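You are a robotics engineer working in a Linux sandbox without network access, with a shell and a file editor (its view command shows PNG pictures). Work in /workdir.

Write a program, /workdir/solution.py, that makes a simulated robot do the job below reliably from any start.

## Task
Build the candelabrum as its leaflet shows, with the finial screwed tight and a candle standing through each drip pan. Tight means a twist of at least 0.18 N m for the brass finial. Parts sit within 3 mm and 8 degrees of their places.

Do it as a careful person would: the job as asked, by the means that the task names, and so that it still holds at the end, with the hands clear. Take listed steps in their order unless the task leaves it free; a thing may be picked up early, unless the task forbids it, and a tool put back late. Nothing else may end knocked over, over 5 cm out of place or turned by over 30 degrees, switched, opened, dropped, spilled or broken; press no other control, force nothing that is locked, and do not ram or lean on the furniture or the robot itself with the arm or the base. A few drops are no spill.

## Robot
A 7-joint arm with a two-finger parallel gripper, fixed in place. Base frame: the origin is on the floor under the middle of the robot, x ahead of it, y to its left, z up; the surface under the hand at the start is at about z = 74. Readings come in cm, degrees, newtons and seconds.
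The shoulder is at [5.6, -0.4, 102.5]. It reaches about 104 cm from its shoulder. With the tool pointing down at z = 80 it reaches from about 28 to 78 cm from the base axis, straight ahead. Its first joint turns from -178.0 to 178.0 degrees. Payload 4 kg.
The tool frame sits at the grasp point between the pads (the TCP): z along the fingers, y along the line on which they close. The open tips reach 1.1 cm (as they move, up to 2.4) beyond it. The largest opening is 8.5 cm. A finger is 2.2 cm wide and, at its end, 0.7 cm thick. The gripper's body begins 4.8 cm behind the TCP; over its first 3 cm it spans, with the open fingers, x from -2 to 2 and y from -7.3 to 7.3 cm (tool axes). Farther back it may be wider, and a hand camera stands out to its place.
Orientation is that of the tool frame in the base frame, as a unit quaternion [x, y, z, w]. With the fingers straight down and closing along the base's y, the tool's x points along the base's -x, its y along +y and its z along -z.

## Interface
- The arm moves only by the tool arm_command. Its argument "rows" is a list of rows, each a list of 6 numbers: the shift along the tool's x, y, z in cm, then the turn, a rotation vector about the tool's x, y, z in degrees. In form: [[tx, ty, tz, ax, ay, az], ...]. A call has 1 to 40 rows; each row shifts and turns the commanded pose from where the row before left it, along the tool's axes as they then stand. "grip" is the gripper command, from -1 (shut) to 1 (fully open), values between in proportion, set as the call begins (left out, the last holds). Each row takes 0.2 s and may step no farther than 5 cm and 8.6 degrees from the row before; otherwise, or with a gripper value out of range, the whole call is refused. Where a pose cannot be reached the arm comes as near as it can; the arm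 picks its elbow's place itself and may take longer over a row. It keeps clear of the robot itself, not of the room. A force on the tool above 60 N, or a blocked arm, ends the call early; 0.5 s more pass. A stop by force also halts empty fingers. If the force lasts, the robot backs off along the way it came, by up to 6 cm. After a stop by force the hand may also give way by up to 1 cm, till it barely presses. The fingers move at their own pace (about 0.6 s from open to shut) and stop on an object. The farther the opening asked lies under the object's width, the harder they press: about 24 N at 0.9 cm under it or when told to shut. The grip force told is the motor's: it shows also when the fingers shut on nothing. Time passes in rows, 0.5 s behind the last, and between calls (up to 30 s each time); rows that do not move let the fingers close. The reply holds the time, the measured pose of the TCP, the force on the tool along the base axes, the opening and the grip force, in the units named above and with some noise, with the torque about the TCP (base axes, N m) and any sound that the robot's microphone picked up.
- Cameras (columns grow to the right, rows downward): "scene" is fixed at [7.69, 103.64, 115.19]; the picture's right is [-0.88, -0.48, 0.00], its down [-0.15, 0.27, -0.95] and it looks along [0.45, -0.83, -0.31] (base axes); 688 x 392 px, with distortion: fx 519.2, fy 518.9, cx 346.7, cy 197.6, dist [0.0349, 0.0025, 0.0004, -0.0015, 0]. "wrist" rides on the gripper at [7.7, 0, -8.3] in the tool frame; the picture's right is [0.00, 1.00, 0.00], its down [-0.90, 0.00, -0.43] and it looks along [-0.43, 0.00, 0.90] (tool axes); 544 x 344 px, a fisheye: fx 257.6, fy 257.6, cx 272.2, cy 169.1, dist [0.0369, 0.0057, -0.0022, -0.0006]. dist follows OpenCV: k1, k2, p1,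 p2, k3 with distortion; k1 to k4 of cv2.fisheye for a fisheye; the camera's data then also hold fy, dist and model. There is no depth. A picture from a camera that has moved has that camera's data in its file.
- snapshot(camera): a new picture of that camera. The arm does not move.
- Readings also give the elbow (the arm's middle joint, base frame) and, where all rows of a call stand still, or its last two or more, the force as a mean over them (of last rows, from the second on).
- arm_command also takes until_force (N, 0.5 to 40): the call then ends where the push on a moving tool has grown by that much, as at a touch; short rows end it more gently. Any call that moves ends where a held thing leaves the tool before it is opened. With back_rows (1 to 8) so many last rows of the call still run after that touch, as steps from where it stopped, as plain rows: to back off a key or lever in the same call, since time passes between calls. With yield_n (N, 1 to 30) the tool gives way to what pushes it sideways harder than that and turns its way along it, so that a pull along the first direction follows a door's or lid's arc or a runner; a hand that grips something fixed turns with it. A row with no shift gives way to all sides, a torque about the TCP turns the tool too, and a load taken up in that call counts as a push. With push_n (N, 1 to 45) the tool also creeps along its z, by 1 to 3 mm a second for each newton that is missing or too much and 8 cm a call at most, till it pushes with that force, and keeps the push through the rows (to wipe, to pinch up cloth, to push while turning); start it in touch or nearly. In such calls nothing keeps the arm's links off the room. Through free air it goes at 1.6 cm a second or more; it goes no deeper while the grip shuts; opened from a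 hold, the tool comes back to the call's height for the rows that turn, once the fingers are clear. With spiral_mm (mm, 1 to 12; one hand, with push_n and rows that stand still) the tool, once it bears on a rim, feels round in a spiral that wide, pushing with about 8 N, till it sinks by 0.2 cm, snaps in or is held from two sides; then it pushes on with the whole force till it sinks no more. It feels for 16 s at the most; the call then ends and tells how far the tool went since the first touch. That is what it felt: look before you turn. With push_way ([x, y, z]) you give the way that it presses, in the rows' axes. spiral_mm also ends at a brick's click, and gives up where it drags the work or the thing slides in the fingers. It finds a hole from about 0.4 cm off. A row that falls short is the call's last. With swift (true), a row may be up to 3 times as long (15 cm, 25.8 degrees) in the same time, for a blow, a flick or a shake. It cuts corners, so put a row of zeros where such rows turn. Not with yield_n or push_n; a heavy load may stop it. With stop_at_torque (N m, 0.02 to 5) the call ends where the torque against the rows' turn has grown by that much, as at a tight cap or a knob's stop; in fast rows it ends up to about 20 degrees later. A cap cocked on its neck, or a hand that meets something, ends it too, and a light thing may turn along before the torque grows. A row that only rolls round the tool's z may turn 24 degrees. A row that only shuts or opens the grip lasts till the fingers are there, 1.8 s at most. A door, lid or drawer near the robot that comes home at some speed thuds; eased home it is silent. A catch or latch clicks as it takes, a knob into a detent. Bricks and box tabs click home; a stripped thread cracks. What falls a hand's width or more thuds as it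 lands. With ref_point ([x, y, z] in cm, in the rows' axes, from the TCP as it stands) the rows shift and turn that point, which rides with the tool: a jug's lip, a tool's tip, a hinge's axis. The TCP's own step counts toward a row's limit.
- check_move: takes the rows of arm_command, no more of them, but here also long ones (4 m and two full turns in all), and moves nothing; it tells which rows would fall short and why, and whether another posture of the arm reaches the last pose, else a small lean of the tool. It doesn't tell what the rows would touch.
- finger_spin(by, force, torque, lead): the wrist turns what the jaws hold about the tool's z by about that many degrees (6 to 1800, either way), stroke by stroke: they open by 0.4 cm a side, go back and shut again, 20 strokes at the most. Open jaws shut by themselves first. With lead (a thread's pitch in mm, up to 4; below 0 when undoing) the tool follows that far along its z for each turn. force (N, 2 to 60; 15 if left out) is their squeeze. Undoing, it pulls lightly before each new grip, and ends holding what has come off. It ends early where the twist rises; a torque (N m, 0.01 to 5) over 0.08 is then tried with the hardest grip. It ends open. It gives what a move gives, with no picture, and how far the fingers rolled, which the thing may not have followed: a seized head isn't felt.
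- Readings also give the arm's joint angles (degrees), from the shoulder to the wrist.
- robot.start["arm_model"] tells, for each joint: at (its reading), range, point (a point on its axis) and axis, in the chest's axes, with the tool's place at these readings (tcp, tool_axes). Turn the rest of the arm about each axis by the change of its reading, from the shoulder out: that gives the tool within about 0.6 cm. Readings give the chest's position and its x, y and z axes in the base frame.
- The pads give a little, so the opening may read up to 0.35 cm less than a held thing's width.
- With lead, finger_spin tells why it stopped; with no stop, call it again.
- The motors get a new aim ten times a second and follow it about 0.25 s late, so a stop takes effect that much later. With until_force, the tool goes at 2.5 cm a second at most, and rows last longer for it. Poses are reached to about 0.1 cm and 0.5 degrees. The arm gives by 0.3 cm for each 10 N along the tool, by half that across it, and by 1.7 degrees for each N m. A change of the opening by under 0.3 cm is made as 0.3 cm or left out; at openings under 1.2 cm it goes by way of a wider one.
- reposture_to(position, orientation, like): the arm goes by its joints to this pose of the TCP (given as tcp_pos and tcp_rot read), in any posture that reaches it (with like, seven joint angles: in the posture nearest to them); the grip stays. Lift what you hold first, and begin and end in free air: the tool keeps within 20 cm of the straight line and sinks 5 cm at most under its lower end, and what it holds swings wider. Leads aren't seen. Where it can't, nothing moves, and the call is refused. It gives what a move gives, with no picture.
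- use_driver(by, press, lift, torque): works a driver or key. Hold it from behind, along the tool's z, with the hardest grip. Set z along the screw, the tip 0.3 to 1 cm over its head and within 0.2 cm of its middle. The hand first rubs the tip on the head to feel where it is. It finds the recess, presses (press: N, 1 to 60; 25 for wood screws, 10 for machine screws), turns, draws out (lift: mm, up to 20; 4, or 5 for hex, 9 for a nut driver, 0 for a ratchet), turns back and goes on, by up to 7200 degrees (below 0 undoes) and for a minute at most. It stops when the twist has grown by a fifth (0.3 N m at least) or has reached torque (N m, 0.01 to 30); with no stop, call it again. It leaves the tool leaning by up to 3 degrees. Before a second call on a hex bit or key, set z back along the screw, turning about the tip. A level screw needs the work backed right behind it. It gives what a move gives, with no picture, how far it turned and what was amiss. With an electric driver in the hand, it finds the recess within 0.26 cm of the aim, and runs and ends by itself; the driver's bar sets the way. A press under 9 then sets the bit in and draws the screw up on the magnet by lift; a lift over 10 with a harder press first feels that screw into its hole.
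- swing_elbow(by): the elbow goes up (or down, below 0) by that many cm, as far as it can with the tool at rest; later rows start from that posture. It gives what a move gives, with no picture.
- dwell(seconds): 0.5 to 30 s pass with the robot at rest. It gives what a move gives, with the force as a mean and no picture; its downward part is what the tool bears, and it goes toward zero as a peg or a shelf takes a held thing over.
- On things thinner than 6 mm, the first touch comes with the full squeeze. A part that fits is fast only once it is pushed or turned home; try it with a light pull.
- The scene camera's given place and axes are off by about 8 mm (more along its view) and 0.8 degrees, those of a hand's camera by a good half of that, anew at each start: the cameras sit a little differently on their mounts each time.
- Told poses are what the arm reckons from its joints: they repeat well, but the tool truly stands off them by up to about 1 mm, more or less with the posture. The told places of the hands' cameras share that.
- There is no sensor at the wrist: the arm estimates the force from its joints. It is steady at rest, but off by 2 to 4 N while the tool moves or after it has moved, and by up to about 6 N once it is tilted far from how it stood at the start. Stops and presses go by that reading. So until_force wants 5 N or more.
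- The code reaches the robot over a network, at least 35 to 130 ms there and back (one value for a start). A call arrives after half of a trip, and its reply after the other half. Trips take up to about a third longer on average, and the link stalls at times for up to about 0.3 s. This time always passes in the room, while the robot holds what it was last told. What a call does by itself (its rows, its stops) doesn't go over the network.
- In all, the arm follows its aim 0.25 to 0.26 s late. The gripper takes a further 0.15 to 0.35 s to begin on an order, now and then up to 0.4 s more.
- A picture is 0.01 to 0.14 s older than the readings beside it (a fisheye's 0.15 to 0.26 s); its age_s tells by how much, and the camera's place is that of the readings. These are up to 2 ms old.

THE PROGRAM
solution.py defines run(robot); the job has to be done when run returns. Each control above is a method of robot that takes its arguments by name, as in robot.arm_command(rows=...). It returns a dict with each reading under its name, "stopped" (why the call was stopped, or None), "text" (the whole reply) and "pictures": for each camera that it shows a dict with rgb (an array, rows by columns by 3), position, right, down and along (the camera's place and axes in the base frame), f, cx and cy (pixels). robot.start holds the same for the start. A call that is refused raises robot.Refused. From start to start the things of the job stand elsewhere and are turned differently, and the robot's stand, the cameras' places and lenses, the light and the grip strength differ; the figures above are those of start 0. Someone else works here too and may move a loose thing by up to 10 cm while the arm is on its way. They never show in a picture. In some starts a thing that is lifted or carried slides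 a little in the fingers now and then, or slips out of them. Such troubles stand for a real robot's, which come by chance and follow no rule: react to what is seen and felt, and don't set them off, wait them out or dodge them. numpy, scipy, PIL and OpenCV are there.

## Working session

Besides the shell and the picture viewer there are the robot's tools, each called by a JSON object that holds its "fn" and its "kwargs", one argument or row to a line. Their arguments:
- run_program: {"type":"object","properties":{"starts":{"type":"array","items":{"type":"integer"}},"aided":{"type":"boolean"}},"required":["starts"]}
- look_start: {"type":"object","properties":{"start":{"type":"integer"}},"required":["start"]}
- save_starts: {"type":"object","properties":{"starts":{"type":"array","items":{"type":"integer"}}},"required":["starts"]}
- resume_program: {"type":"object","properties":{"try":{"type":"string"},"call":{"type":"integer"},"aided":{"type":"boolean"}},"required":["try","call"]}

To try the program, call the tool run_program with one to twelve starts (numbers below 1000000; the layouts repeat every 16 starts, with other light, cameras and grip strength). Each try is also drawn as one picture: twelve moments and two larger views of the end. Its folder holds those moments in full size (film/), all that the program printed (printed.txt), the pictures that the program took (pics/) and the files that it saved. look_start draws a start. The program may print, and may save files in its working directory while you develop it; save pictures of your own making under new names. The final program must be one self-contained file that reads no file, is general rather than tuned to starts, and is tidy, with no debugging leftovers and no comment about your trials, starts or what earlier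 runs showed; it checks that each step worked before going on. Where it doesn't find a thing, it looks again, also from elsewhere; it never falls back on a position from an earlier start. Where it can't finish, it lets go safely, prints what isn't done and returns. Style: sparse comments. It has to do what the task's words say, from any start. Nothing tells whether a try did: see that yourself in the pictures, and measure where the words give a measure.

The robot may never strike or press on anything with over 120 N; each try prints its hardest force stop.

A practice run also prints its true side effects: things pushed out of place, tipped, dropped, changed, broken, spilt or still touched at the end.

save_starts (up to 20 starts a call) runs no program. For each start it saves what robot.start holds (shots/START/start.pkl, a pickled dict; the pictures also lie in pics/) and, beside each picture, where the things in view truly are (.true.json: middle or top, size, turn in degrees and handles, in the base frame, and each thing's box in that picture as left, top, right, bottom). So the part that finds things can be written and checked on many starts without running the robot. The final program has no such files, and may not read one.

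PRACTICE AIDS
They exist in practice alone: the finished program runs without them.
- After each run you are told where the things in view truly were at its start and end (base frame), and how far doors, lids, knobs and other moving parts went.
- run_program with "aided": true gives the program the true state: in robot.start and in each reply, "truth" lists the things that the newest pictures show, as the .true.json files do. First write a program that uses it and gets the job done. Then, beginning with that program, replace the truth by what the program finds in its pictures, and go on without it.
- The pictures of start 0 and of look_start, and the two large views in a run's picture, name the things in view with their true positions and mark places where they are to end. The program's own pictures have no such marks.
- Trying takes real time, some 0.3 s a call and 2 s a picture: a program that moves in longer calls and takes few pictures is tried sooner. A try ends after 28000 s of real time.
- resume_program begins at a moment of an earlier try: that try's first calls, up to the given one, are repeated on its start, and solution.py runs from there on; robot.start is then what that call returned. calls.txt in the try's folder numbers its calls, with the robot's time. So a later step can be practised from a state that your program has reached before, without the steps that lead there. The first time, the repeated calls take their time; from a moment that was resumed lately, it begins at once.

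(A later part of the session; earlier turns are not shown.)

```bash
cd /workdir/src; cat p8_job.py
```

```text
# ---------------------------------------------------------------- deciding what to move

REGRASP = 11.0
PAN_SEAT = shift(CUP, 0, 3.1)


def parking(kind, attitude, spot):
    place = pose((spot - apply(attitude, kind.shape.middle)) * [1, 1, 0]) @ attitude
    return Goal(kind, raised(place, TABLE - apply(place, kind.hull)[:, 2].min()))


def parkings(thing, spot):
    """Ways to put a part down at a spot: upright or so that it turns over, on its side, and as it is turned now."""
    kind = thing.kind
    if kind is ARM:
        turning, lying = [turn(x=20), turn(x=-20)], ARM_SIDES
    else:
        turning = [np.eye(4)] * (kind is not CANDLE)
        lying = [turn(y=72) if kind is PAN else settled(kind, turn(y=90))]
    present = [pose(axes=thing.pose[:3, :3])] * (kind is ARM or 15 < thing.tilt < 165)
    return [[parking(kind, turn(z=yaw) @ attitude, spot) for attitude in attitudes
             for yaw in range(0, 360, 360 if attitude[2, 2] > 0.99 else 30)] for attitudes in (turning, lying, present)]


class Foresight(Stock):
    def from_base(self, thing):
        return np.linalg.norm((thing.centre - self.base.centre)[:2])

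    def choose(self, goals):
        """The next move towards filling the goals, which are all of one kind; None if no such part can be grasped."""
        kind = goals[0].kind
        things = [thing for thing in self.things if thing.kind is kind]
        if not things or self.lacking(BASE):
            raise Trouble(f'the {(BASE if things else kind).name} was not found')
        urgent = self.threatened(goals) if kind is ARM else []
        plans = (self.cheapest([thing], goals) if thing.kind is kind else self.detour(self.planner(thing), thing, [])[1] for thing in urgent)
        return next(filter(None, plans), None) or self.cheapest(things, goals)

    def threatened(self, goals):
        """The loose parts that could hardly be taken up once the goals are filled."""
        later = [Thing(ARM, goal.place) for goal in goals]
        later += [Thing(PAN, arm.pose @ PAN_SEAT) for arm in [*later, *self.base.riders] if arm.kind is ARM]
        near = [thing for thing in self.things if thing.kind not in (*FIXTURES, CANDLE) and self.from_base(thing) < 25]
        plans = [self.planner(thing, later).best(thing) for thing in near]
        return [thing for thing, plan in zip(near, plans) if not plan or plan.cost > 6]

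    def clearing(self, things):
        """A plan that takes away a loose part next to one of the things."""
        near = [(np.linalg.norm(other.centre - thing.centre), other) for thing in things for other in self.others(thing)]
        plans = (self.detour(self.planner(other), other, [])[1] for distance, other in sorted(near, key=cost_of)
                 if distance < 12 and other.kind not in FIXTURES)
        return next(filter(None, plans), None)

    def dragging(self, thing):
        """How the shut fingertips can bear on a part, and the shift that then draws it into the open; or None."""
        planner, own = self.planner(thing), skin_of([thing])
        space, ground = planner.space, cKDTree(planner.space.points[:, :2])

        def rubbing(way):
            return (space.tree.query(own + way, distance_upper_bound=0.4)[0] < 1).sum()

        def accessible(tool, back):
            path = [tool, tool, raised(tool, 1), raised(tool, 1) @ shift(z=-back)]
            high = planner.above(path[-1], 0)
            return space.along([*path, high], 0) > 0.4 and planner.reaches(high, path[-1], tool)

        ways = [way for length in (4, 8) for way in length * circle(0, 0, 0, 1, 16) if self.bench.inside(thing.centre + way, 5)
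                and max(rubbing(t * way) for t in np.linspace(0.1, 1, 10)) <= rubbing(0) + 5]
        ways.sort(key=lambda way: -np.minimum(ground.query((own + way)[:, :2])[0], 8).mean())
        around = np.linalg.norm(own[:, None, :2] - own[:, :2], axis=-1) < 1.2
        tops = spread(own[(around * own[:, 2]).max(1) < own[:, 2] + 0.12], 7)
        options = [(abs(lean) / 15 + np.linalg.norm(top - apply(thing.pose, thing.kind.balance)) / 2,
                    pose(top) @ turn(z=yaw) @ turn(x=180) @ turn(y=lean) @ shift(np.sign(lean), 0, -tip_reach(0)))
                   for top in tops for yaw in range(0, 360, 20) for lean in range(-60, 61, 20)]
        starts = [(tool, back) for _, tool in sorted(options, key=cost_of) for back in (3, 15)
                  if all(gap(tool, tried)[0] > 1 for tried in self.shunned) and accessible(tool, back)]
        for way, (tool, back) in itertools.product(ways[:12], starts):
            if space.along([tool, pose(way) @ tool], 0) > 0.4 and accessible(pose(way) @ tool, back):
                return thing, tool, back, way
        return None

    def cheapest(self, things, goals):
        """A plan for one of the things: first a better lie for any that needs one, else straight to a goal."""
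        notes = {}
        planners = [self.planner(thing, notes=notes) for thing in things]
        plans = [[planner.best(thing, goal) for goal in goals] for thing, planner in zip(things, planners)]
        costs = np.array([[plan.cost if plan else 99 for plan in row] for row in plans])
        pairs = list(zip(*linear_sum_assignment(np.minimum(costs, REGRASP + costs / 50))))
        for i, j in pairs:
            if costs[i, j] > REGRASP:
                cost, plan = self.detour(planners[i], things[i], goals if costs[i].min() > REGRASP else [goals[j]])
                if cost < costs[i, j]:
                    return plan
        direct = [plans[i][j] for i, j in pairs if plans[i][j]] or [plan for row in plans for plan in row if plan]
        return min(direct, key=lambda plan: plan.cost + min(self.from_base(plan.thing), 30) / 4, default=None)

    def detour(self, planner, thing, goals):
        """The best plan that puts a part down elsewhere, with its cost all the way to a goal."""
        kind = thing.kind
        if not planner.best(thing):
            return np.inf, None

        @functools.cache
        def lying_at(parked):
            return Thing(kind, parking(kind, settled(kind, parked.place), apply(parked.place, kind.shape.middle)).place)

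        @functools.cache
        def onward(parked, last=False):
            plans = (planner.best(lying_at(parked), goal) for goal in (turning if last else goals or [None]))
            return min((plan.cost + (onward(plan.goal) + 2 if last else 0) for plan in plans if plan), default=np.inf)

        for spot in self.free_spots(planner, thing.centre):
            turning, lying, present = parkings(thing, spot)
            orders = (lying, turning, present) if kind is ARM else (turning, lying, present)
            for last, targets in itertools.product((False, True), orders):
                plans = list(filter(None, (planner.best(thing, goal) for goal in targets)))
                options = [(plan.cost + onward(plan.goal, last) + 2, plan) for plan in plans[::1 + last]]
                if any(np.isfinite(cost) for cost, _ in options):
                    return min(options, key=cost_of)
        return np.inf, None


# ---------------------------------------------------------------- handling parts

SLIDE = np.array([0.35, 0.35, 5.0, 5.0])
PEGGED, ENTERED = (ARM, CANDLE), 1.5


class Handling(Foresight):
    misheld = False

    def holding(self):
        return abs(self.hand.opening - self.handle.width) < 0.6 and self.hand.reading['grasp_force'] > 8

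    def fit_in_hand(self, view, hold):
        twin = Thing(self.held.kind, view.tool @ hold)
        axes = axes_from(twin.pose[:3, :3] @ self.handle.frame[:3, 2], view.tool[:3, 1])
        twin.allow([0.04, 0.025, 0.025, 0.4, 0.2, 1.0], axes, apply(twin.pose, self.handle.centre))
        fit([twin], [view], self.things)
        twin.quality = quality(twin)
        return twin

    def slid(self, slides):
        """The holds after slides: two shifts along the pads, a swivel between them and a roll, each in units of SLIDE."""
        centre, axis = apply(self.grasped, self.handle.centre), self.grasped[:3, :3] @ self.handle.frame[:3, 2]
        aside, along, swivel, roll = (slides * SLIDE).T[..., None]
        turns = Rotation.from_rotvec(swivel * [0, 1, 0], degrees=True)
        turns = turns * Rotation.from_rotvec(roll * axis * bool(self.held.kind.fold), degrees=True)
        moves = np.tile(np.eye(4), (len(slides), 1, 1))
        moves[:, :3, :3], moves[:, :3, 3] = turns.as_matrix(), centre - turns.apply(centre) + aside * [1, 0, 0] + along * [0, 0, 1]
        return moves @ self.grasped

    def likely_slides(self, view, scope):
        """The slides that best bring the held part's outline onto edges."""
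        edges = Edges(Thing(self.held.kind, view.tool @ self.grasped), view, self.members(), 2)
        layers = np.dstack([view.rgb.astype(np.float32), view.material(self.held.kind.sheen)])
        rng = np.random.default_rng(0)
        slides = 1.2 * scope * rng.normal(size=(1, 4000, 4))
        for blur, step in ((2.0, 0.25), (1.2, 0.15), (0.7, 0.08), (0.7, 0.04), (0.7, 0)):
            places = view.tool @ self.slid(slides.reshape(-1, 4))
            pixels = view.project(edges.local @ places[:, :3, :3].transpose(0, 2, 1) + places[:, None, :3, 3])
            soft = cv2.GaussianBlur(layers, (0, 0), blur)
            inner, outer = (sample(soft, pixels + side * (0.5 + blur) * edges.across) for side in (-1, 1))
            slope = np.linalg.norm((inner - outer)[..., :3], axis=-1) / np.sqrt((inner + outer)[..., :3].mean(-1) / 2 + 20)
            merit = (np.minimum(slope / 4, 1) ** 0.7 * np.maximum(1 + 1.5 * (inner - outer)[..., 3] * edges.rim, 0.3)).sum(1)
            merit = np.log(merit + 0.1).reshape(slides.shape[:2]) - 0.015 * ((slides / scope) ** 2).sum(-1)
            if blur == 2.0:
                best = slides[0, np.argsort(-merit[0])[:150]]
                best = np.array([slide for k, slide in enumerate(best) if (np.linalg.norm(best[:k] - slide, axis=1) > 0.6).all()][:10])
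            else:
                best = slides[np.arange(len(slides)), merit.argmax(1)]
            slides = best[:, None] + step * rng.normal(size=(len(best), 100, 4)) * (np.arange(100) > 0)[:, None]
        return best

    def refit_held(self, view):
        """Finds how the part sits in the fingers: as it was taken, unless it clearly shows to have slid."""
        load, view.load = view.load, None
        steady = self.fit_in_hand(view, self.grasped)
        options = [(steady.quality + 0.07, steady)]
        for scope, enough in ((np.ones(4), 0.85), (np.array([1.5, 1.5, 5, 1.5]), 0.42)):
            if max(options, key=cost_of)[0] < enough:
                slides = self.likely_slides(view, scope)
                for slide, hold in zip(slides, self.slid(slides)):
                    twin = self.fit_in_hand(view, hold)
                    options.append((twin.quality - min(0.012 * slide @ slide, 0.12), twin))
        best, view.load = max(options, key=cost_of)[1], load
        if best.quality > 0.25:
            self.hold = inverse(view.tool) @ best.pose
            self.held.pose = load.pose = best.pose
        return best.quality

    def pick(self, plan):
        hand, thing = self.hand, plan.thing
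        planned, others = thing.pose, self.others(thing)

        def grasp(back=0.0):
            return thing.pose @ inverse(plan.hold) @ shift(z=-back)

        self.shunned.append(grasp())
        self.travel([self.planner().above(grasp(plan.back), plan.opening), grasp(plan.back), grasp()])
        hand.grip(plan.opening)
        high = self.watch()
        refit(thing, [high], others, 0.2, (3, 2))
        self.go(grasp(plan.back))
        self.way_out = [grasp(plan.back)]
        self.go(grasp(5.0), 1.5)
        if refit(thing, [high, self.watch()], others, 0.3, (5, 3, 2)) < POOR or gap(planned, thing.pose)[0] > 1.5:
            self.forget(thing)
            raise Trouble(f'the {thing.kind.name} does not lie as it seemed to', [thing.centre])
        self.go(grasp(3.5), 1.0)
        if hand.move(grasp(), 0.4, until_force=9) and gap(hand.tool, grasp())[0] > 0.35:
            self.forget(thing)
            raise Trouble(f'the fingers met something on their way to the {thing.kind.name}', [thing.centre])
        hand.grip(0)
        self.things, self.held, self.handle, self.hold = others, thing, plan.handle, inverse(hand.tool) @ thing.pose
        self.hold[1, 3] -= apply(self.hold, plan.handle.centre)[1]
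        self.grasped = self.hold
        if not self.holding():
            self.held = None
            hand.grip(plan.opening)
            raise Trouble(f'the fingers missed the {thing.kind.name}', [thing.centre])
        self.way_out, self.shunned, self.misheld = lift_path(hand.tool, plan.lift, plan.back)[1:], [], False
        self.withdraw()

    def drag(self, thing, tool, back, way):
        hand, before = self.hand, raised(tool, 1) @ shift(z=-back)
        self.shunned.append(tool)
        self.travel([self.planner().above(before, 0), before, tool])
        self.watch()
        hand.grip(0)
        self.go(before)
        self.way_out = [before]
        self.go(raised(tool, 1), 0.4, until_force=9)
        hand.move(raised(tool, -0.6), 0.1, until_force=6)
        hand.press([pose(move) @ hand.tool for move in strides(tool, pose(way) @ tool, 0.4)])
        self.way_out = [raised(hand.tool, 1), raised(hand.tool, 1) @ shift(z=-back)]
        self.forget(thing)
        raise Trouble(f'the {thing.kind.name} lay too tight to be grasped', [thing.centre + way])

    def make_room(self, kind):
        """Draws a part that cannot be grasped into the open, or else returns a plan that takes away a neighbour."""
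        things = [thing for thing in self.things if thing.kind is kind]
        plan = self.clearing(things) if len(self.shunned) > 2 else None
        move = None if plan else next(filter(None, (self.dragging(thing) for thing in things if thing.bottom < TABLE + 4)), None)
        if move:
            self.drag(*move)
        plan = plan or self.clearing(things)
        if not plan:
            for thing in things:
                self.forget(thing)
            raise Trouble(f'there is no way to grasp the {kind.name}', [thing.centre for thing in things])
        return plan

    def aim(self, goal, height, near):
        """The tool pose that holds the part so high over its place, turned as little from near as its symmetry allows."""
        place = goal.place
        spin = bearing((inverse(place) @ near)[:3, 0])
        if goal.kind.fold:
            spin = round(spin * goal.kind.fold / 360) * 360 / goal.kind.fold
        return goal.raised(place @ turn(z=spin), height) @ inverse(self.hold)

    def height_over(self, goal):
        return (self.hand.tool @ self.hold)[2, 3] - goal.place[2, 3]

    def vantage(self, goal, near):
        """A pose beside the way in from which the camera sees past the part to its place."""
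        if not goal.host:
            return self.aim(goal, 3, near)
        planner, opening = self.planner(), self.hand.opening
< truncated lines 272-346 >
..., 180, 60, 240, 120, 300):
            hand.move(goal.raised(hand.tool, clear[2, 3] - hand.tool[2, 3]), 0.4)
            self.settle(pose(0.3 * heading(a)) @ clear)
            self.lower(goal)
            if self.height_over(goal) < ENTERED:
                break

    def coax(self, goal, attempt):
        """Helps on a part that has stopped short."""
        pegged = goal.kind in PEGGED
        if goal.last_bit < self.height_over(goal) < goal.slide - 0.2:
            self.urge(goal, self.rock)
        if self.height_over(goal) > (ENTERED if pegged else goal.last_bit) and (attempt or not pegged):
            self.urge(goal, self.grope)
        if goal.last_bit < self.height_over(goal) < (ENTERED if pegged else goal.slide - 0.8):
            self.urge(goal, self.rock)

    def urge(self, goal, means):
        before = self.height_over(goal)
        means(goal)
        if goal.last_bit < self.height_over(goal) < before - 0.3:
            self.hand.move(goal.raised(self.hand.tool, 0.15))
            self.lower(goal)

    def at_home(self, goal):
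        """Whether the held part is as far down as it should be, and not beside its place or askew."""
        place = inverse(goal.place) @ self.hand.tool @ self.hold
        return -0.7 < place[2, 3] < goal.last_bit and np.hypot(*place[:2, 3]) < 0.9 and angle_between(place[:3, 2], UP) < 15

    def put(self, goal, near):
        planner, hand, hold = self.planner(), self.hand, self.hold
        vantage = self.vantage(goal, near)
        high = planner.above(vantage, hand.opening, self.load)
        self.travel([high, vantage, self.aim(goal, goal.slide, near), self.aim(goal, 0, near)])
        self.sight(goal)
        for attempt in range(2):
            if gap(hold, self.hold)[0] > 2.5 or gap(hold, self.hold)[1] > 14:
                self.misheld = attempt > 0
                raise Trouble(f'the {goal.kind.name} has slid in the fingers')
            vantage = self.vantage(goal, near)
            if attempt or gap(hand.tool, vantage)[0] > 1.5:
                self.go(vantage, 1.5)
                self.sight(goal)
            self.go(self.aim(goal, goal.slide + 1.8, near), 1.0)
            self.settle(self.aim(goal, goal.slide + 0.6, near))
            self.way_out = [self.aim(goal, goal.slide + 1.8, near)]
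            self.lower(goal)
            if not goal.host:
                return
            self.coax(goal, attempt)
            felt, felt_hold = self.at_home(goal), self.hold
            clearly = self.refit_held(self.look()) > GOOD
            if self.at_home(goal) and (felt or clearly):
                return
            if felt and not clearly and goal.kind is not ARM:
                self.hold = felt_hold
                return
            self.way_out.insert(0, goal.raised(hand.tool, max(self.way_out[0][2, 3] - 1.2 - hand.tool[2, 3], 0)))
            self.withdraw()
        self.misheld = True
        raise Trouble(f'the {goal.kind.name} does not go home')

    def let_go(self):
        thing, hand = self.held, self.hand
        thing.pose = hand.tool @ self.hold
        hand.grip(self.handle.width + 1.2)
        self.held = None
        self.way_out = [hand.tool @ shift(z=-5)]
        return thing

    def destination(self, goals):
        """The goal that the held part can best be brought to, else a place on the table, and its pose there."""
        planner, thing = self.planner(), self.held
        spots = ([goal for goal in sum(parkings(thing, spot), [])] for spot in self.free_spots(planner, thing.centre))
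        for targets in itertools.chain([goals], spots):
            options = [(*planner.placing(goal, self.handle.width, self.hold, self.hand.joints), goal) for goal in targets]
            cost, near, goal = min(options, key=cost_of, default=(np.inf, None, None))
            if np.isfinite(cost):
                return goal, near
        raise Trouble(f'there is no place to put the {thing.kind.name} down')


# ---------------------------------------------------------------- the job

TWIST, PITCH = 0.28, 1.25
SAG = spun(np.eye(4), (0, 2, 0), (0, 0, -PEG / 2))


class Job(Handling):
    tight = False

    def steps(self):
        base = self.base
        yield [Goal(STEM, shift(z=4.4), 15.0, 1.0, base)]
        yield [Goal(HUB, shift(z=11.0), 8.4, 0.8, base)]
        hub = next(rider for rider in base.riders if rider.kind is HUB)
        yield [Goal(ARM, turn(z=a) @ shift(SOCKET, 0, 3.2), PEG, 0.3, hub) for a in (0, 90, 180, 270)]
        yield [Goal(CROWN, shift(z=14.25), 5.15, 1.0, base)]
        yield [Goal(FINIAL, shift(z=18.25), 1.2, 1.0, base)]
        arms = [rider for rider in base.riders if rider.kind is ARM]
        yield [Goal(PAN, PAN_SEAT, 0.7, 0.3, arm) for arm in arms]
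        yield [Goal(CANDLE, shift(CUP, 0, 1.65), 3.6, 0.8, arm) for arm in arms]

    def rider_at(self, goal):
        return next((rider for rider in self.base.riders if rider.kind is goal.kind and gap(rider.pose, goal.place)[0] < 1.5), None)

    def open_goals(self):
        """What is left of the first step that is not done."""
        left = ([goal for goal in goals if not self.rider_at(goal) or goal.screwed and not self.tight] for goals in self.steps())
        return next(filter(None, left), [])

    def seen_at(self, goal, views):
        """How much too high a part shows at a goal, or None if the views do not show it there."""
        others = [member for member in self.members() if member is not self.rider_at(goal)]
        others = [Thing(member.kind, member.pose) for member in others]
        rest = goal.place @ SAG if goal.kind is ARM else goal.place
        parts = [Thing(goal.kind, raised(rest, height)) for height in (0, 0.7)]
        for part in parts:
            fit([part.allow([0.04, 0.04, 0.08, 0.5, 0.5, 1.0], about=part.pose[:3, 3])], views, others, (5, 4, 2.5, 2))
            part.quality = quality(part)
        part = parts[1] if parts[1].quality > parts[0].quality + 0.1 else parts[0]
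        aside = np.linalg.norm((part.pose - rest)[:2, 3])
        return part.pose[2, 3] - rest[2, 3] if part.quality > 0.45 and aside < 0.3 and part.tilt < 7 else None

    def seated(self, goal, views):
        """Whether the views show a part at the goal; if so it counts as built in from now on."""
        self.refit_base(views)
        height = self.seen_at(goal, views)
        there = height is not None and -0.5 < height < (1.3 if goal.screwed else 0.3)
        rider = self.rider_at(goal)
        if rider and not there:
            self.base.riders.remove(rider)
        if there and not rider:
            self.base.riders.append(Thing(goal.kind, goal.place @ SAG if goal.kind is ARM else goal.place))
        return there

    def astray(self, goal, views):
        """Looks for a part that has come to rest over or just beside its place; if there is one, it counts as loose."""
        asides = [0 * UP, *circle(0, 0, 0, 0.8, 6 * (goal.kind in (PAN, CANDLE, FINIAL)))]
        places = [pose(aside + height * UP) @ goal.place for height in np.arange(0.6, goal.slide + 0.2, 0.8) for aside in asides]
        places += [spun(pose(aside) @ goal.place, tip * np.cross(UP, aside), apply(goal.place, PAN.anchor))
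                   for aside in asides[1:] for tip in (25, 50) if goal.kind is PAN]
        parts = [Thing(goal.kind, place) for place in places]
        for part in parts:
            fit([part.allow([0.3, 0.3, 0.3, 4, 4, 4])], views[:1], self.things)
            part.quality = quality(part)
        for part in sorted(parts, key=lambda part: -part.quality)[:3]:
            if self.lacking(goal.kind) and refit(part, views, self.things, 0.3) > GOOD and not overlaps(part, self.things):
                above = [rider for rider in self.base.riders if rider.kind is CANDLE and gap(rider.pose, part.pose)[0] < 4]
                self.base.riders = [rider for rider in self.base.riders if rider not in above]
                self.things += [part, *above]

    def spin(self, by, torque):
        """Turns the finial between the fingers; tells whether the twist rose as high as asked."""
        stopped = self.hand.do('finger_spin', by=by, force=15, torque=torque, lead=PITCH)
        self.held, self.way_out = None, [self.hand.tool @ shift(z=-5)]
        return bool(stopped) and 'torque asked' in stopped

    def screw(self, goal):
        """Spins the finial down its thread till it is tight."""
        for turns in range(9):
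            torque = TWIST if turns < 6 else 0.75 * TWIST
            firm = self.spin(1080, torque)
            if firm:
                # The twist is read with some noise, so the finial gets a firmer pull and must then hold the twist again.
                self.spin(120, 1.5 * TWIST)
                firm = self.spin(90, torque)
            view = self.look()
            self.refit_base([view])
            height = self.seen_at(goal, [view])
            if height is None:
                raise Trouble('the finial does not show on the rod', [goal.place[:3, 3]])
            if firm and height < 0.35:
                self.tight = self.seated(goal, [view])
                return
            if firm or turns > 2 and height > 0.7:
                break
        self.unscrew(goal)

    def unscrew(self, goal):
        """Takes off a finial that has bound or will not take."""
        hand = self.hand
        for _ in range(3):
            hand.do('finger_spin', by=-1080, force=30, lead=-PITCH)
            if hand.reading['grasp_force'] > 8:
                break
        hand.grip(0)
        self.handle, self.way_out = HANDLES[FINIAL][0], [hand.tool @ shift(z=-5)]
        if hand.move(hand.tool @ shift(z=-1.5), 0.1, until_force=7) or not self.holding():
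            hand.grip(self.handle.width + 1.6)
        else:
            self.base.riders = [rider for rider in self.base.riders if rider.kind is not FINIAL]
            self.held = Thing(FINIAL, hand.tool @ self.hold)
        raise Trouble('the finial does not screw down', [goal.place[:3, 3]])

    def return_to_finial(self, goal):
        hand, handle = self.hand, HANDLES[FINIAL][0]
        hold = inverse(handle.frame @ handle.styles[len(LEANS) // 2, 0, 0])
        cost, place = self.planner(self.rider_at(goal)).placing(goal, handle.width, hold, hand.joints)
        if not np.isfinite(cost):
            raise Trouble('the finial cannot be reached from above')
        self.hold = self.grasped = hold
        self.travel([self.planner().above(self.aim(goal, 6, place), 4.4), self.aim(goal, 6, place), self.aim(goal, 0, place)])
        hand.grip(handle.width + 1.6)
        self.go(self.aim(goal, 6, place))
        view = self.watch()
        self.refit_base([view])
        height = self.seen_at(goal, [view])
        if height is None:
            raise Trouble('the finial does not show on the rod', [goal.place[:3, 3]])
        self.way_out = [self.aim(goal, 6, place)]
        self.settle(self.aim(goal, 3.5, place))
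        self.go(self.aim(goal, max(height, 0), place), 0.4, until_force=9)

    def advance(self, goals):
        """Makes one move with one part."""
        if not self.held and self.rider_at(goals[0]):
            self.return_to_finial(goals[0])
            return self.screw(goals[0])
        if self.held:
            goals = [goal for goal in goals if goal.kind is self.held.kind and not (self.handle.spare or self.misheld)]
        else:
            plan = self.choose(goals) or self.make_room(goals[0].kind)
            self.pick(plan)
            goals = [plan.goal]
        goal, near = self.destination(goals)
        self.put(goal, near)
        if goal.screwed:
            return self.screw(goal)
        thing = self.let_go()
        self.withdraw()
        view = self.look()
        if not goal.host and refit(thing, [view], self.things, 0.4) > GOOD:
            self.things.append(thing)
        elif not goal.host:
            self.take_stock([thing.centre])
        elif not self.seated(goal, [view]):
            raise Trouble(f'the {goal.kind.name} does not sit right', [goal.place[:3, 3]])

    def recover(self, trouble, setbacks):
        """Finds out how things stand after a step has failed for so many times in a row."""
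        leads = trouble.leads
        if self.held and not self.holding():
            leads.insert(0, self.hand.tool[:3, 3] * [1, 1, 0] + (TABLE + 2) * UP)
            self.held = None
        self.withdraw()
        goals = [goal for goal in self.open_goals() if self.lacking(goal.kind) or self.rider_at(goal)]
        if goals and not self.lacking(BASE) and any(np.linalg.norm((lead - self.base.centre)[:2]) < 16 for lead in leads):
            views = self.views_of(apply(self.base.pose, (0, 0, 14)))
            leads += self.check(views)
            for goal in goals * (not self.lacking(BASE)):
                if not self.seated(goal, views):
                    self.astray(goal, views)
        if setbacks % 3 == 2 and not leads:
            leads = self.survey(4 * setbacks % 26 - 13)
        self.take_stock(leads)

    def inspect(self):
        """Looks the finished piece over; a part that is not in its place counts as loose again."""
        views = self.views_of(apply(self.base.pose, (0, 0, 14)))
        leads = self.check(views)
        if not leads:
            leads = [goal.place[:3, 3] for goals in self.steps() for goal in goals
                     if goal.kind in (PAN, CANDLE) and not self.seated(goal, views)]
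        if leads:
            raise Trouble('the finished piece does not look right', leads)

    def build(self):
        moves, setbacks, trouble = collections.Counter(), 0, Trouble('nothing has been seen yet')
        while True:
            moves[len(self.base.riders)] += 1
            if moves[len(self.base.riders)] > 24:
                raise trouble or Trouble('no move leads further')
            try:
                if trouble:
                    self.recover(trouble, setbacks)
                    trouble = None
                elif self.open_goals():
                    self.advance(self.open_goals())
                    setbacks = 0
                else:
                    return self.inspect()
            except Trouble as setback:
                trouble, setbacks = setback, setbacks + 1

    def retire(self):
        """Puts down what is held, as gently as still can be, and takes the hand away."""
        for _ in range(3):
            try:
                if self.held and self.holding():
                    self.advance([])
                return self.rise(self.planner())
            except Trouble:
                continue


def run(robot):
    job = Job(robot)
    try:
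        job.build()
    except Trouble as trouble:
        job.retire()
        missing = [f'{KIT[kind] - count} {kind.name}' for kind in KIT if kind not in FIXTURES
                   for count in [sum(rider.kind is kind for rider in job.base.riders)] if count < KIT[kind]]
        print(f'Not finished, as {trouble}. Not in place: {", ".join(missing) or "nothing"}. Finial tight: {job.tight}.')
```

```bash
cd /workdir/src; sed -n 268,350p p8_job.py
```

```text
        """A pose beside the way in from which the camera sees past the part to its place."""
        if not goal.host:
            return self.aim(goal, 3, near)
        planner, opening = self.planner(), self.hand.opening
        entry = self.aim(goal, goal.slide + 1.8, near)
        mouth = goal.place[:3, 3] + UP * goal.slide * (goal.kind is not ARM)
        rim = np.vstack([circle(*mouth, 2.0, 8), circle(*mouth - 2 * UP, 2.0, 8)])
        options = [(9.0, entry)]
        for way in [0 * UP] + [out * heading(a) for out in (3, 5.5, 8) for a in range(0, 360, 30)]:
            tool = pose(way) @ entry
            view = self.view.moved_to(tool)
            unseen = ~view.lens.covers(view.project(rim), 25) | view.hidden(rim, [Thing(goal.kind, tool @ self.hold)])
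            options.append((6 * unseen.mean() + np.linalg.norm(way) / 8 + np.linalg.norm(view.eye - mouth) / 10, tool))
        for _, tool in sorted(options, key=cost_of):
            high = planner.above(tool, opening, self.load)
            if planner.space.along([high, tool, entry], opening, self.load[0]) > 0.8 and planner.reaches(high, tool, entry):
                return tool
        return entry

    def refit_base(self, views):
        refit(self.base, views, self.others(self.base), 0.2, (4, 2.5, 2))
        self.base.quality = max(self.base.quality, GOOD)

    def sight(self, goal):
        """Looks at the part in the fingers and at its place."""
        view = self.look()
        if not self.holding():
            raise Trouble(f'the {goal.kind.name} left the fingers')
        if self.refit_held(view) < 0.25 and goal.host:
            self.misheld = True
            raise Trouble(f'the {goal.kind.name} does not show clearly in the fingers')
        leads = self.check([view])
        if leads:
            raise Trouble('something is no longer where it was', leads)
        if goal.host:
            self.refit_base([view])
        if goal.host not in (None, self.base):
            fit([goal.host.allow([0.04, 0.04, 0.01, 0.1, 0.1, 1.0], about=goal.host.pose[:3, 3])], [view], self.things, (4, 2.5, 2))

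    def settle(self, target):
        for _ in range(3):
            self.go(target, 1.0)
            distance, angle = gap(self.hand.tool, target)
            if distance < 0.035 and angle < 0.2:
                break

    def lower(self, goal):
        """Slides the part straight down till it bears on something."""
        hand = self.hand
        home = goal.raised(hand.tool, -self.height_over(goal))
        for height, pace in ((goal.slide - 3, 0.1), (1.0, 0.4), (-0.8, 0.08)):
            for _ in range(2):
                before = self.height_over(goal)
                if height > -0.8 and not 0.9 < height < before:
                    break
                stopped = hand.move(goal.raised(home, height), pace, until_force=7 if pace < 0.2 else 9)
                if not self.holding():
                    raise Trouble(f'the {goal.kind.name} left the fingers')
                if not stopped:
                    break
                if pace < 0.2 or before - self.height_over(goal) < 0.3:
                    return
                pace = 0.15

    def rock(self, goal):
        """Frees a part that has stuck on its way down."""
        tool = self.hand.tool
        foot = apply(tool @ self.hold, (0, 0, -1.0 * (goal.kind is ARM)))
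        sway, twist = 3.0 if goal.kind is ARM else 2.0, 7.0 if goal.kind is HUB else 2.0
        self.hand.press([spun(tool, np.sin(t / 2) ** 0.5 * np.array([sway * np.cos(3 * t), sway * np.sin(3 * t), twist * np.sin(2 * t)]), foot)
                         for t in np.linspace(0, 2 * np.pi - 1e-9, 40)], 5 if goal.kind is ARM else 7)

    def grope(self, goal):
        """Feels round for the hole: by sliding, or in steps for a part that would swivel or sweep a pan along."""
        hand, tool = self.hand, self.hand.tool
        if goal.kind not in PEGGED:
            return hand.press([tool] * 5, spiral_mm=4)
        clear = goal.raised(tool, goal.slide + 0.4 - self.height_over(goal))
        for a in (0, 180, 60, 240, 120, 300):
            hand.move(goal.raised(hand.tool, clear[2, 3] - hand.tool[2, 3]), 0.4)
            self.settle(pose(0.3 * heading(a)) @ clear)
            self.lower(goal)
            if self.height_over(goal) < ENTERED:
```

```bash
cd /workdir/src; cat p35_find.py
```

```text
# ---------------------------------------------------------------- finding parts

class Bench:
    """The table top as the views show it: its outline, its bare places and whatever stands on it besides the parts."""

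    def __init__(self, views, middle):
        steps = np.arange(-80, 80.5, 1.0)
        self.cells = np.stack(np.meshgrid(middle[0] + steps, middle[1] + steps, [TABLE], indexing='ij'), -1)[:, :, 0]
        self.views = views
        wood, seen, _ = self.votes(self.cells, [])
        solid = ndimage.binary_opening(wood > 0.6 * seen + 0.1, iterations=3)
        labels, count = ndimage.label(solid)
        if not count:
            raise Trouble('no table in view')
        top = labels == np.argmax(np.bincount(labels[solid]))
        self.outline = cv2.boxPoints(cv2.minAreaRect(np.float32(self.cells[top][:, :2])))
        self.clutter, self.explained = np.zeros((0, 3)), []

    @classmethod
    def unknown(cls):
        bench = cls.__new__(cls)
        bench.clutter = np.array([[0.0, 0.0, 0.0]])
        return bench

    def inside(self, points, margin=0.0):
        corner, sides = self.outline[1], self.outline[[0, 2]] - self.outline[1]
        along = (points[..., :2] - corner) @ unit(sides).T
        return ((along > margin) & (along < np.linalg.norm(sides, axis=1) - margin)).all(-1)

    def votes(self, points, things):
        """In how many views there is bare table behind each point, in how many it shows at all, and in how many paper."""
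        total = np.zeros(points.shape[:-1] + (3,), np.float32)
        for view in self.views:
            seen = ~view.cover([None], 5) & ~view.cover(things, 3)
            pixels = view.project(points)
            steep = unit(points - view.eye)[..., 2] < -0.3
            wood, paper = (cv2.blur(view.material(name), (3, 3)) for name in ('wood', 'marble'))
            layers = np.dstack([wood, np.ones_like(wood), np.minimum(2 * paper, 1 - wood)]) * seen[..., None]
            total += sample(layers, pixels) * (view.lens.covers(pixels) & steep)[..., None]
        return np.moveaxis(total, -1, 0)

    def survey_clutter(self, things):
        """Takes for clutter whatever neither these things nor those given before explain."""
        self.explained += [Thing(member.kind, member.pose) for thing in things for member in thing.group]
        wood, seen, paper = self.votes(self.cells, self.explained)
        taken = (wood < np.maximum(0.6 * (seen - paper), 0.5)) & (seen > 0.9) & self.inside(self.cells, 2)
        taken = ndimage.binary_fill_holes(ndimage.binary_closing(ndimage.binary_opening(taken), np.ones((5, 5))))
        levels = np.arange(0, 29.0)
        wood, seen, _ = self.votes(self.cells[taken][:, None] + levels[:, None] * UP, [])
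        filled = ndimage.uniform_filter1d(wood, 3, axis=1) < np.maximum(0.4 * seen, 0.8)
        carved = np.zeros(taken.shape)
        carved[taken] = np.cumprod(filled | (levels < 3), axis=1).sum(1)
        self.heights = ndimage.maximum_filter(carved, 7) * taken
        labels, count = ndimage.label(taken)
        for area in (labels == k + 1 for k in range(count)):
            self.heights[area] = np.minimum(self.heights[area], np.percentile(carved[area], 75) + 1)
            if area.sum() > 300 and np.median(carved[area]) > 20:
                self.heights[area] = np.minimum(self.heights[area], self.leaning_board(self.cells[area]))
        layers = self.heights[..., None] > levels
        i, j, k = np.nonzero(layers & ~ndimage.binary_erosion(layers, border_value=0))
        self.clutter = self.cells[i, j] + (k[:, None] + 1) * UP

    def leaning_board(self, cells):
        """The heights over a footprint if the views agree that a printed board leans back from its near edge."""
        ahead = unit(cells.mean(0) * [1, 1, 0])
        best = (0.0, np.full(len(cells), np.inf))
        ways = [heading(bearing(ahead) + a) for a in np.arange(-60, 60.5, 1)]
        back = max(ways, key=lambda way: (cells @ way < np.percentile(cells @ way, 1) + 1.5).sum())
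        foot = np.percentile(cells @ back, 1) - 0.5
        middle = np.median(cells[cells @ back < foot + 2.5], axis=0)
        middle += back * (foot - middle @ back)
        across, up = (grid.reshape(-1, 1) for grid in np.meshgrid(np.arange(-14, 14, 0.7), np.arange(2, 16, 0.7)))
        greys = []
        for view in self.views:
            light = cv2.GaussianBlur(view.tints()[2], (0, 0), 2.0)
            greys.append(np.where(view.cover([None], 8), np.nan, light - cv2.GaussianBlur(light, (0, 0), 10)).astype(np.float32))
        for lean, offset in itertools.product(np.arange(0, 50, 3), np.arange(-1.5, 1.1, 0.5)):
            slope = back * np.sin(np.radians(lean)) + UP * np.cos(np.radians(lean))
            points = middle + offset * back + across * np.cross(UP, back) + up * slope
            pixels = [view.project(points) for view in self.views]
            shades = np.array([np.where(view.lens.covers(at), sample(grey, at), np.nan) for view, grey, at in zip(self.views, greys, pixels)])
            counts, shades = np.isfinite(shades).sum(0), np.nan_to_num(shades)
            match = (shades.sum(0) ** 2 - (shades ** 2).sum(0)).sum() / (((counts - 1) * (shades ** 2).sum(0)).sum() + 1)
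            if match > max(best[0], 0.7):
                best = (match, (cells @ back - foot - offset + 1.5) / np.tan(np.radians(max(lean - 3, 1))))
        return best[1]


class Evidence:
    """How much places in space look like a material over several views, leaving out what known things explain."""

    def __init__(self, views, material, known):
        alike = {'brass': ('brass', 'wax'), 'wax': ('brass', 'wax'), 'blue': ('blue',)}.get(material, (material, 'marble'))
        bases = [thing for thing in known if thing.kind is BASE]
        members = [member for thing in known for member in thing.group] + [Thing(COLUMN, base.pose) for base in bases]
        masked = [member for member in members if member.kind.material in alike]
        self.views, self.maps = views, []
        for view in views:
            seen = (~view.cover([None], 5) & ~view.cover(masked, 2)).astype(np.float32)
            likeness = view.material(material)
            if material == 'blue':
                likeness = np.where(view.cover(bases, 2), ramp(likeness, 0.75, 1), likeness)
            sharp = cv2.dilate(likeness * seen, cv2.getStructuringElement(cv2.MORPH_CROSS, (3, 3)))
            soft = np.exp(-cv2.distanceTransform(np.uint8(sharp < 0.6), cv2.DIST_L2, 3) / 7) * seen
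            self.maps.append(cv2.GaussianBlur(np.dstack([sharp * seen, seen, np.maximum(soft, sharp * seen)]), (0, 0), 0.8))

    def best_views(self, point, count):
        merit = []
        for view, both in zip(self.views, self.maps):
            pixels = view.project(point + np.vstack([np.eye(3), -np.eye(3)]) * 2)
            merit.append((sample(both, pixels)[:, 1] * view.lens.covers(pixels)).mean() / np.linalg.norm(point - view.eye) ** 2)
        return [k for k in np.argsort(merit)[::-1][:count] if merit[k] > 0.15 * max(merit)]

    def __call__(self, points, chosen=None, soft=False):
        total = np.zeros(points.shape[:-1] + (3,), np.float32)
        for k in range(len(self.views)) if chosen is None else chosen:
            pixels = self.views[k].project(points)
            total += sample(self.maps[k], pixels) * self.views[k].lens.covers(pixels)[..., None]
        return (total[..., 2 * soft] + 0.08) / (total[..., 1] + 0.25)

    def peaks(self, bench, middle, reach, heights, blur):
        steps = np.arange(-reach, reach + 0.5, 1.0)
        grid = np.stack(np.meshgrid(middle[0] + steps, middle[1] + steps, TABLE + np.array(heights), indexing='ij'), -1)
        values = ndimage.gaussian_filter(self(grid) ** 2, (blur, blur, min(blur, 0.7)), mode='nearest')
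        top = (values == ndimage.maximum_filter(values, (5, 5, 9))) & (values > 0.12)
        top &= (np.linalg.norm(grid[..., :2] - middle[:2], axis=-1) <= reach) & bench.inside(grid, -2)
        return grid[top][np.argsort(-values[top])]


TIDY, FALLEN, PERCHED = range(3)
SLOT = TABLE + 1.2


def attitudes(kind, disorder):
    """The ways in which a part may be turned."""
    if kind is ARM:
        resting = [(turn(z=yaw) @ turn(x=roll))[:3, :3] for roll in (0, 84, -84) for yaw in range(0, 360, 6)]
        return np.r_[resting, Rotation.random(3000, random_state=0).as_matrix()]
    tilts = range(0, 181, 15) if disorder == PERCHED else kind.rests if disorder or kind is FINIAL else [0]
    upright = np.arange(0, 360 / kind.fold, 7.5) if kind.fold and kind is not HUB else [0]
    return np.array([(turn(z=yaw) @ turn(y=tilt))[:3, :3] for tilt in tilts
                     for yaw in (upright if tilt in (0, 180) else np.arange(0, 360, 15))])


def guesses(kind, evidence, anchor, disorder):
    """Poses near the anchor whose points look most like the part's material."""
    rng = np.random.default_rng(0)
    chosen = evidence.best_views(anchor, 5)
    probes, hull = kind.probes - kind.anchor, kind.hull - kind.anchor
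    free = kind is ARM or disorder == PERCHED
    floor = SLOT if kind is CANDLE and not disorder else TABLE

    def judge(axes, places, count, soft):
        resting = floor - (axes[:, 2] @ hull.T).min(1)
        places[:, 2] = np.clip(places[:, 2], resting, resting + (30 if disorder == PERCHED else 2.0 * free))
        return evidence(places[:, None] + probes[:count] @ axes.transpose(0, 2, 1), chosen, soft).mean(1)

    axes = attitudes(kind, disorder)
    places = np.tile(anchor, (len(axes), 1))
    order = np.argsort(-judge(axes, places, 24, True))[:80 if free else 24]
    axes, places = axes[order], places[order]
    for size in (1.0, 0.8, 0.6, 0.5, 0.4, 0.3, 0.2, 0.15):
        tries = 160 // len(axes) + 14
        spins = rng.normal(size=(len(axes), tries, 3)) * size * np.radians([12, 12, 12] if free else [0, 0, 8])
        steps = rng.normal(size=(len(axes), tries, 3)) * size * (1.5 if kind in FIXTURES else 0.6)
        spins[:, 0] = steps[:, 0] = 0
        new_axes = Rotation.from_rotvec(spins.reshape(-1, 3)).as_matrix() @ np.repeat(axes, tries, 0)
        new_places = np.repeat(places, tries, 0) + steps.reshape(-1, 3)
        scores = judge(new_axes, new_places, 32 if size > 0.5 else 64, size > 0.35).reshape(-1, tries)
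        best = scores.argmax(1) + tries * np.arange(len(axes))
        best = best[np.argsort(-scores.ravel()[best])[:max(len(best) * 3 // 4, min(len(best), 6))]]
        axes, places, scores = new_axes[best], new_places[best], scores.ravel()[best]
    kept = []
    for frame, place, score in zip(axes, places, scores):
        guess = pose(place - frame @ kind.anchor, frame)
        if score > max(0.3, 0.8 * scores[0]) and all(unlike(kind, guess, other) for other in kept):
            kept.append(guess)
    if kind is RACK:
        kept = [spun(guess, (0, 0, yaw), apply(guess, kind.anchor)) for guess in kept[:1] for yaw in (0, 90, 180, 270)]
    elif disorder and kind is not ARM:
        kept = kept[:2] + [spun(guess, 180 * guess[:3, 1], apply(guess, kind.anchor)) for guess in kept[:2]]
    return kept[:4], [evidence.views[k] for k in chosen]


def unlike(kind, A, B):
    return angle_between(A[:3, 2], B[:3, 2]) > 20 or kind is ARM and gap(A, B)[1] > 20


def loosen(thing, slack=1.0):
    """Sets a part down as it must be resting, and gives it the leeway that is left."""
    kind = thing.kind
    if not kind.fold and 20 < thing.tilt < 160:
        thing.pose = pose(thing.pose[:3, 3], axes_from(thing.pose[:3, 2], -UP))
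    if kind is CANDLE and thing.tilt < 15 and abs(thing.bottom - SLOT) < 0.6:
        thing.put(raised(thing.pose, SLOT - thing.pose[2, 3]))
        return thing.allow([slack, slack, 0.05, 1.5, 1.5, 1])
    axes = settled(kind, thing.pose)[:3, :3]
    askew = angle_between(axes[2], thing.pose[2, :3]) if kind is ARM else angle_between(axes[:, 2], thing.pose[:3, 2])
    if kind not in FIXTURES and (askew > (4 if kind is ARM else 8) or thing.bottom > TABLE + 0.4):
        return thing.allow(np.repeat([slack, 10 * slack], 3))
    level = abs(axes[2, 2]) > 0.99
    if level or kind is ARM:
        thing.put(pose(thing.centre - axes @ kind.anchor, axes))
    thing.put(raised(thing.pose, TABLE - thing.bottom))
    tipping = 0.1 if level else 1.0 if kind is ARM else 4.0
    return thing.allow([slack, slack, 0.015 if level else 0.04, tipping, tipping, 10 * slack])


def turn_hub(hub, views):
    """Turns a hub about its axis till its sockets lie on the darkest spots."""
    yaws = np.arange(-45, 45, 3)
    spots = np.array([[heading(yaw + a) * SOCKET + 3.2 * UP for a in (0, 90, 180, 270)] for yaw in yaws])
    points = apply(hub.pose, spots.reshape(-1, 3))
    light = np.zeros(len(points))
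    for view in views:
        pixels = view.project(points)
        seen = view.lens.covers(pixels) & ~view.hidden(points + 0.1 * hub.pose[:3, 2], [hub])
        if seen.sum() > 20:
            shade = sample(view.tints()[2], pixels)
            light += np.where(seen, shade - np.median(shade[seen]), 0)
    light = light.reshape(-1, 4).sum(1)
    if light.min() < light[yaws == 0][0] - 1.0:
        hub.pose = hub.pose @ turn(z=yaws[np.argmin(light)])


def refit(thing, views, others, slack=0.5, reaches=(6, 4, 2.5, 2)):
    """Fits a loose part to the views anew and tells how well it matches."""
    fit([loosen(thing, slack)], views, others, reaches)
    if thing.kind is HUB:
        turn_hub(thing, views)
        fit([loosen(thing, slack)], views, others, (2.5, 2))
    thing.quality = quality(thing)
    return thing.quality


def quality(thing):
    """How well a fitted part matches the pictures in outline and in colour, from 0 to 1."""
    if not thing.matches:
        return 0.0
    contrast = np.concatenate([edges.contrast[edges.rim] for edges in thing.matches])
    colour = float(ramp(np.clip(contrast, 0, 0.5).sum() / (len(contrast) + 5), 0.0, 0.25)) ** 0.5
    # Glare can turn the hub's flat top white.
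    return agreement(thing.matches) * max(colour, 0.65 * (thing.kind is HUB))


def overlaps(thing, others):
    return any(other.kind not in FIXTURES and np.linalg.norm(other.centre - thing.centre) < 1.8
               for owner in others for other in owner.group)


def find(like, views, known, bench, middle, reach, count=1, disorder=TIDY):
    """The best matches for a part like the given one within reach of a place, the best first."""
    kind = like.kind
    evidence = Evidence(views, kind.material, known)
    heights = {BASE: [2.5], RACK: [1.0], PAN: [1.2], CANDLE: [1, 2] if disorder else [6, 7, 8, 9]}.get(kind, range(1, 8))
    blur = {BASE: 4.0, RACK: 6.0, PAN: 1.6, HUB: 1.5}.get(kind, 0.8)
    found = []
    for anchor in evidence.peaks(bench, middle, reach, range(1, 26) if disorder == PERCHED else heights, blur)[:2 * count + 3]:
        poses, near = guesses(kind, evidence, anchor, disorder)
        if like.riders:
            poses = [min((place @ turn(z=a) for a in range(0, 360, 90)), key=lambda T: gap(T, like.pose)[1]) for place in poses]
        things = [like.copy(place) for place in poses]
        for thing in things:
            refit(thing, near, known, 1.0, (9, 6, 4, 2.5) if kind in FIXTURES else (4, 2.5))
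        found += sorted(things, key=lambda thing: -thing.quality)[:1]
    kept = []
    for thing in sorted(found, key=lambda thing: -thing.quality):
        if kind in FIXTURES or not overlaps(thing, [*known, *kept]):
            kept.append(thing)
    return kept


def calibrate(lens, base, views, others):
    """Corrects the hand camera's told place by how the base looks from several sides."""
    start, results = base.pose, []
    for depth in (0, -1.5, 1.5):
        lens.error = shift(z=depth)
        base.put(start)
        results.append((fit([loosen(base)], views, others, (12, 9, 6, 4, 2.5, 2), lens)[0], lens.error, base.pose))
    match, lens.error, place = max(results, key=lambda result: result[0])
    base.put(place)
    lens.masks.clear()
    return match
```

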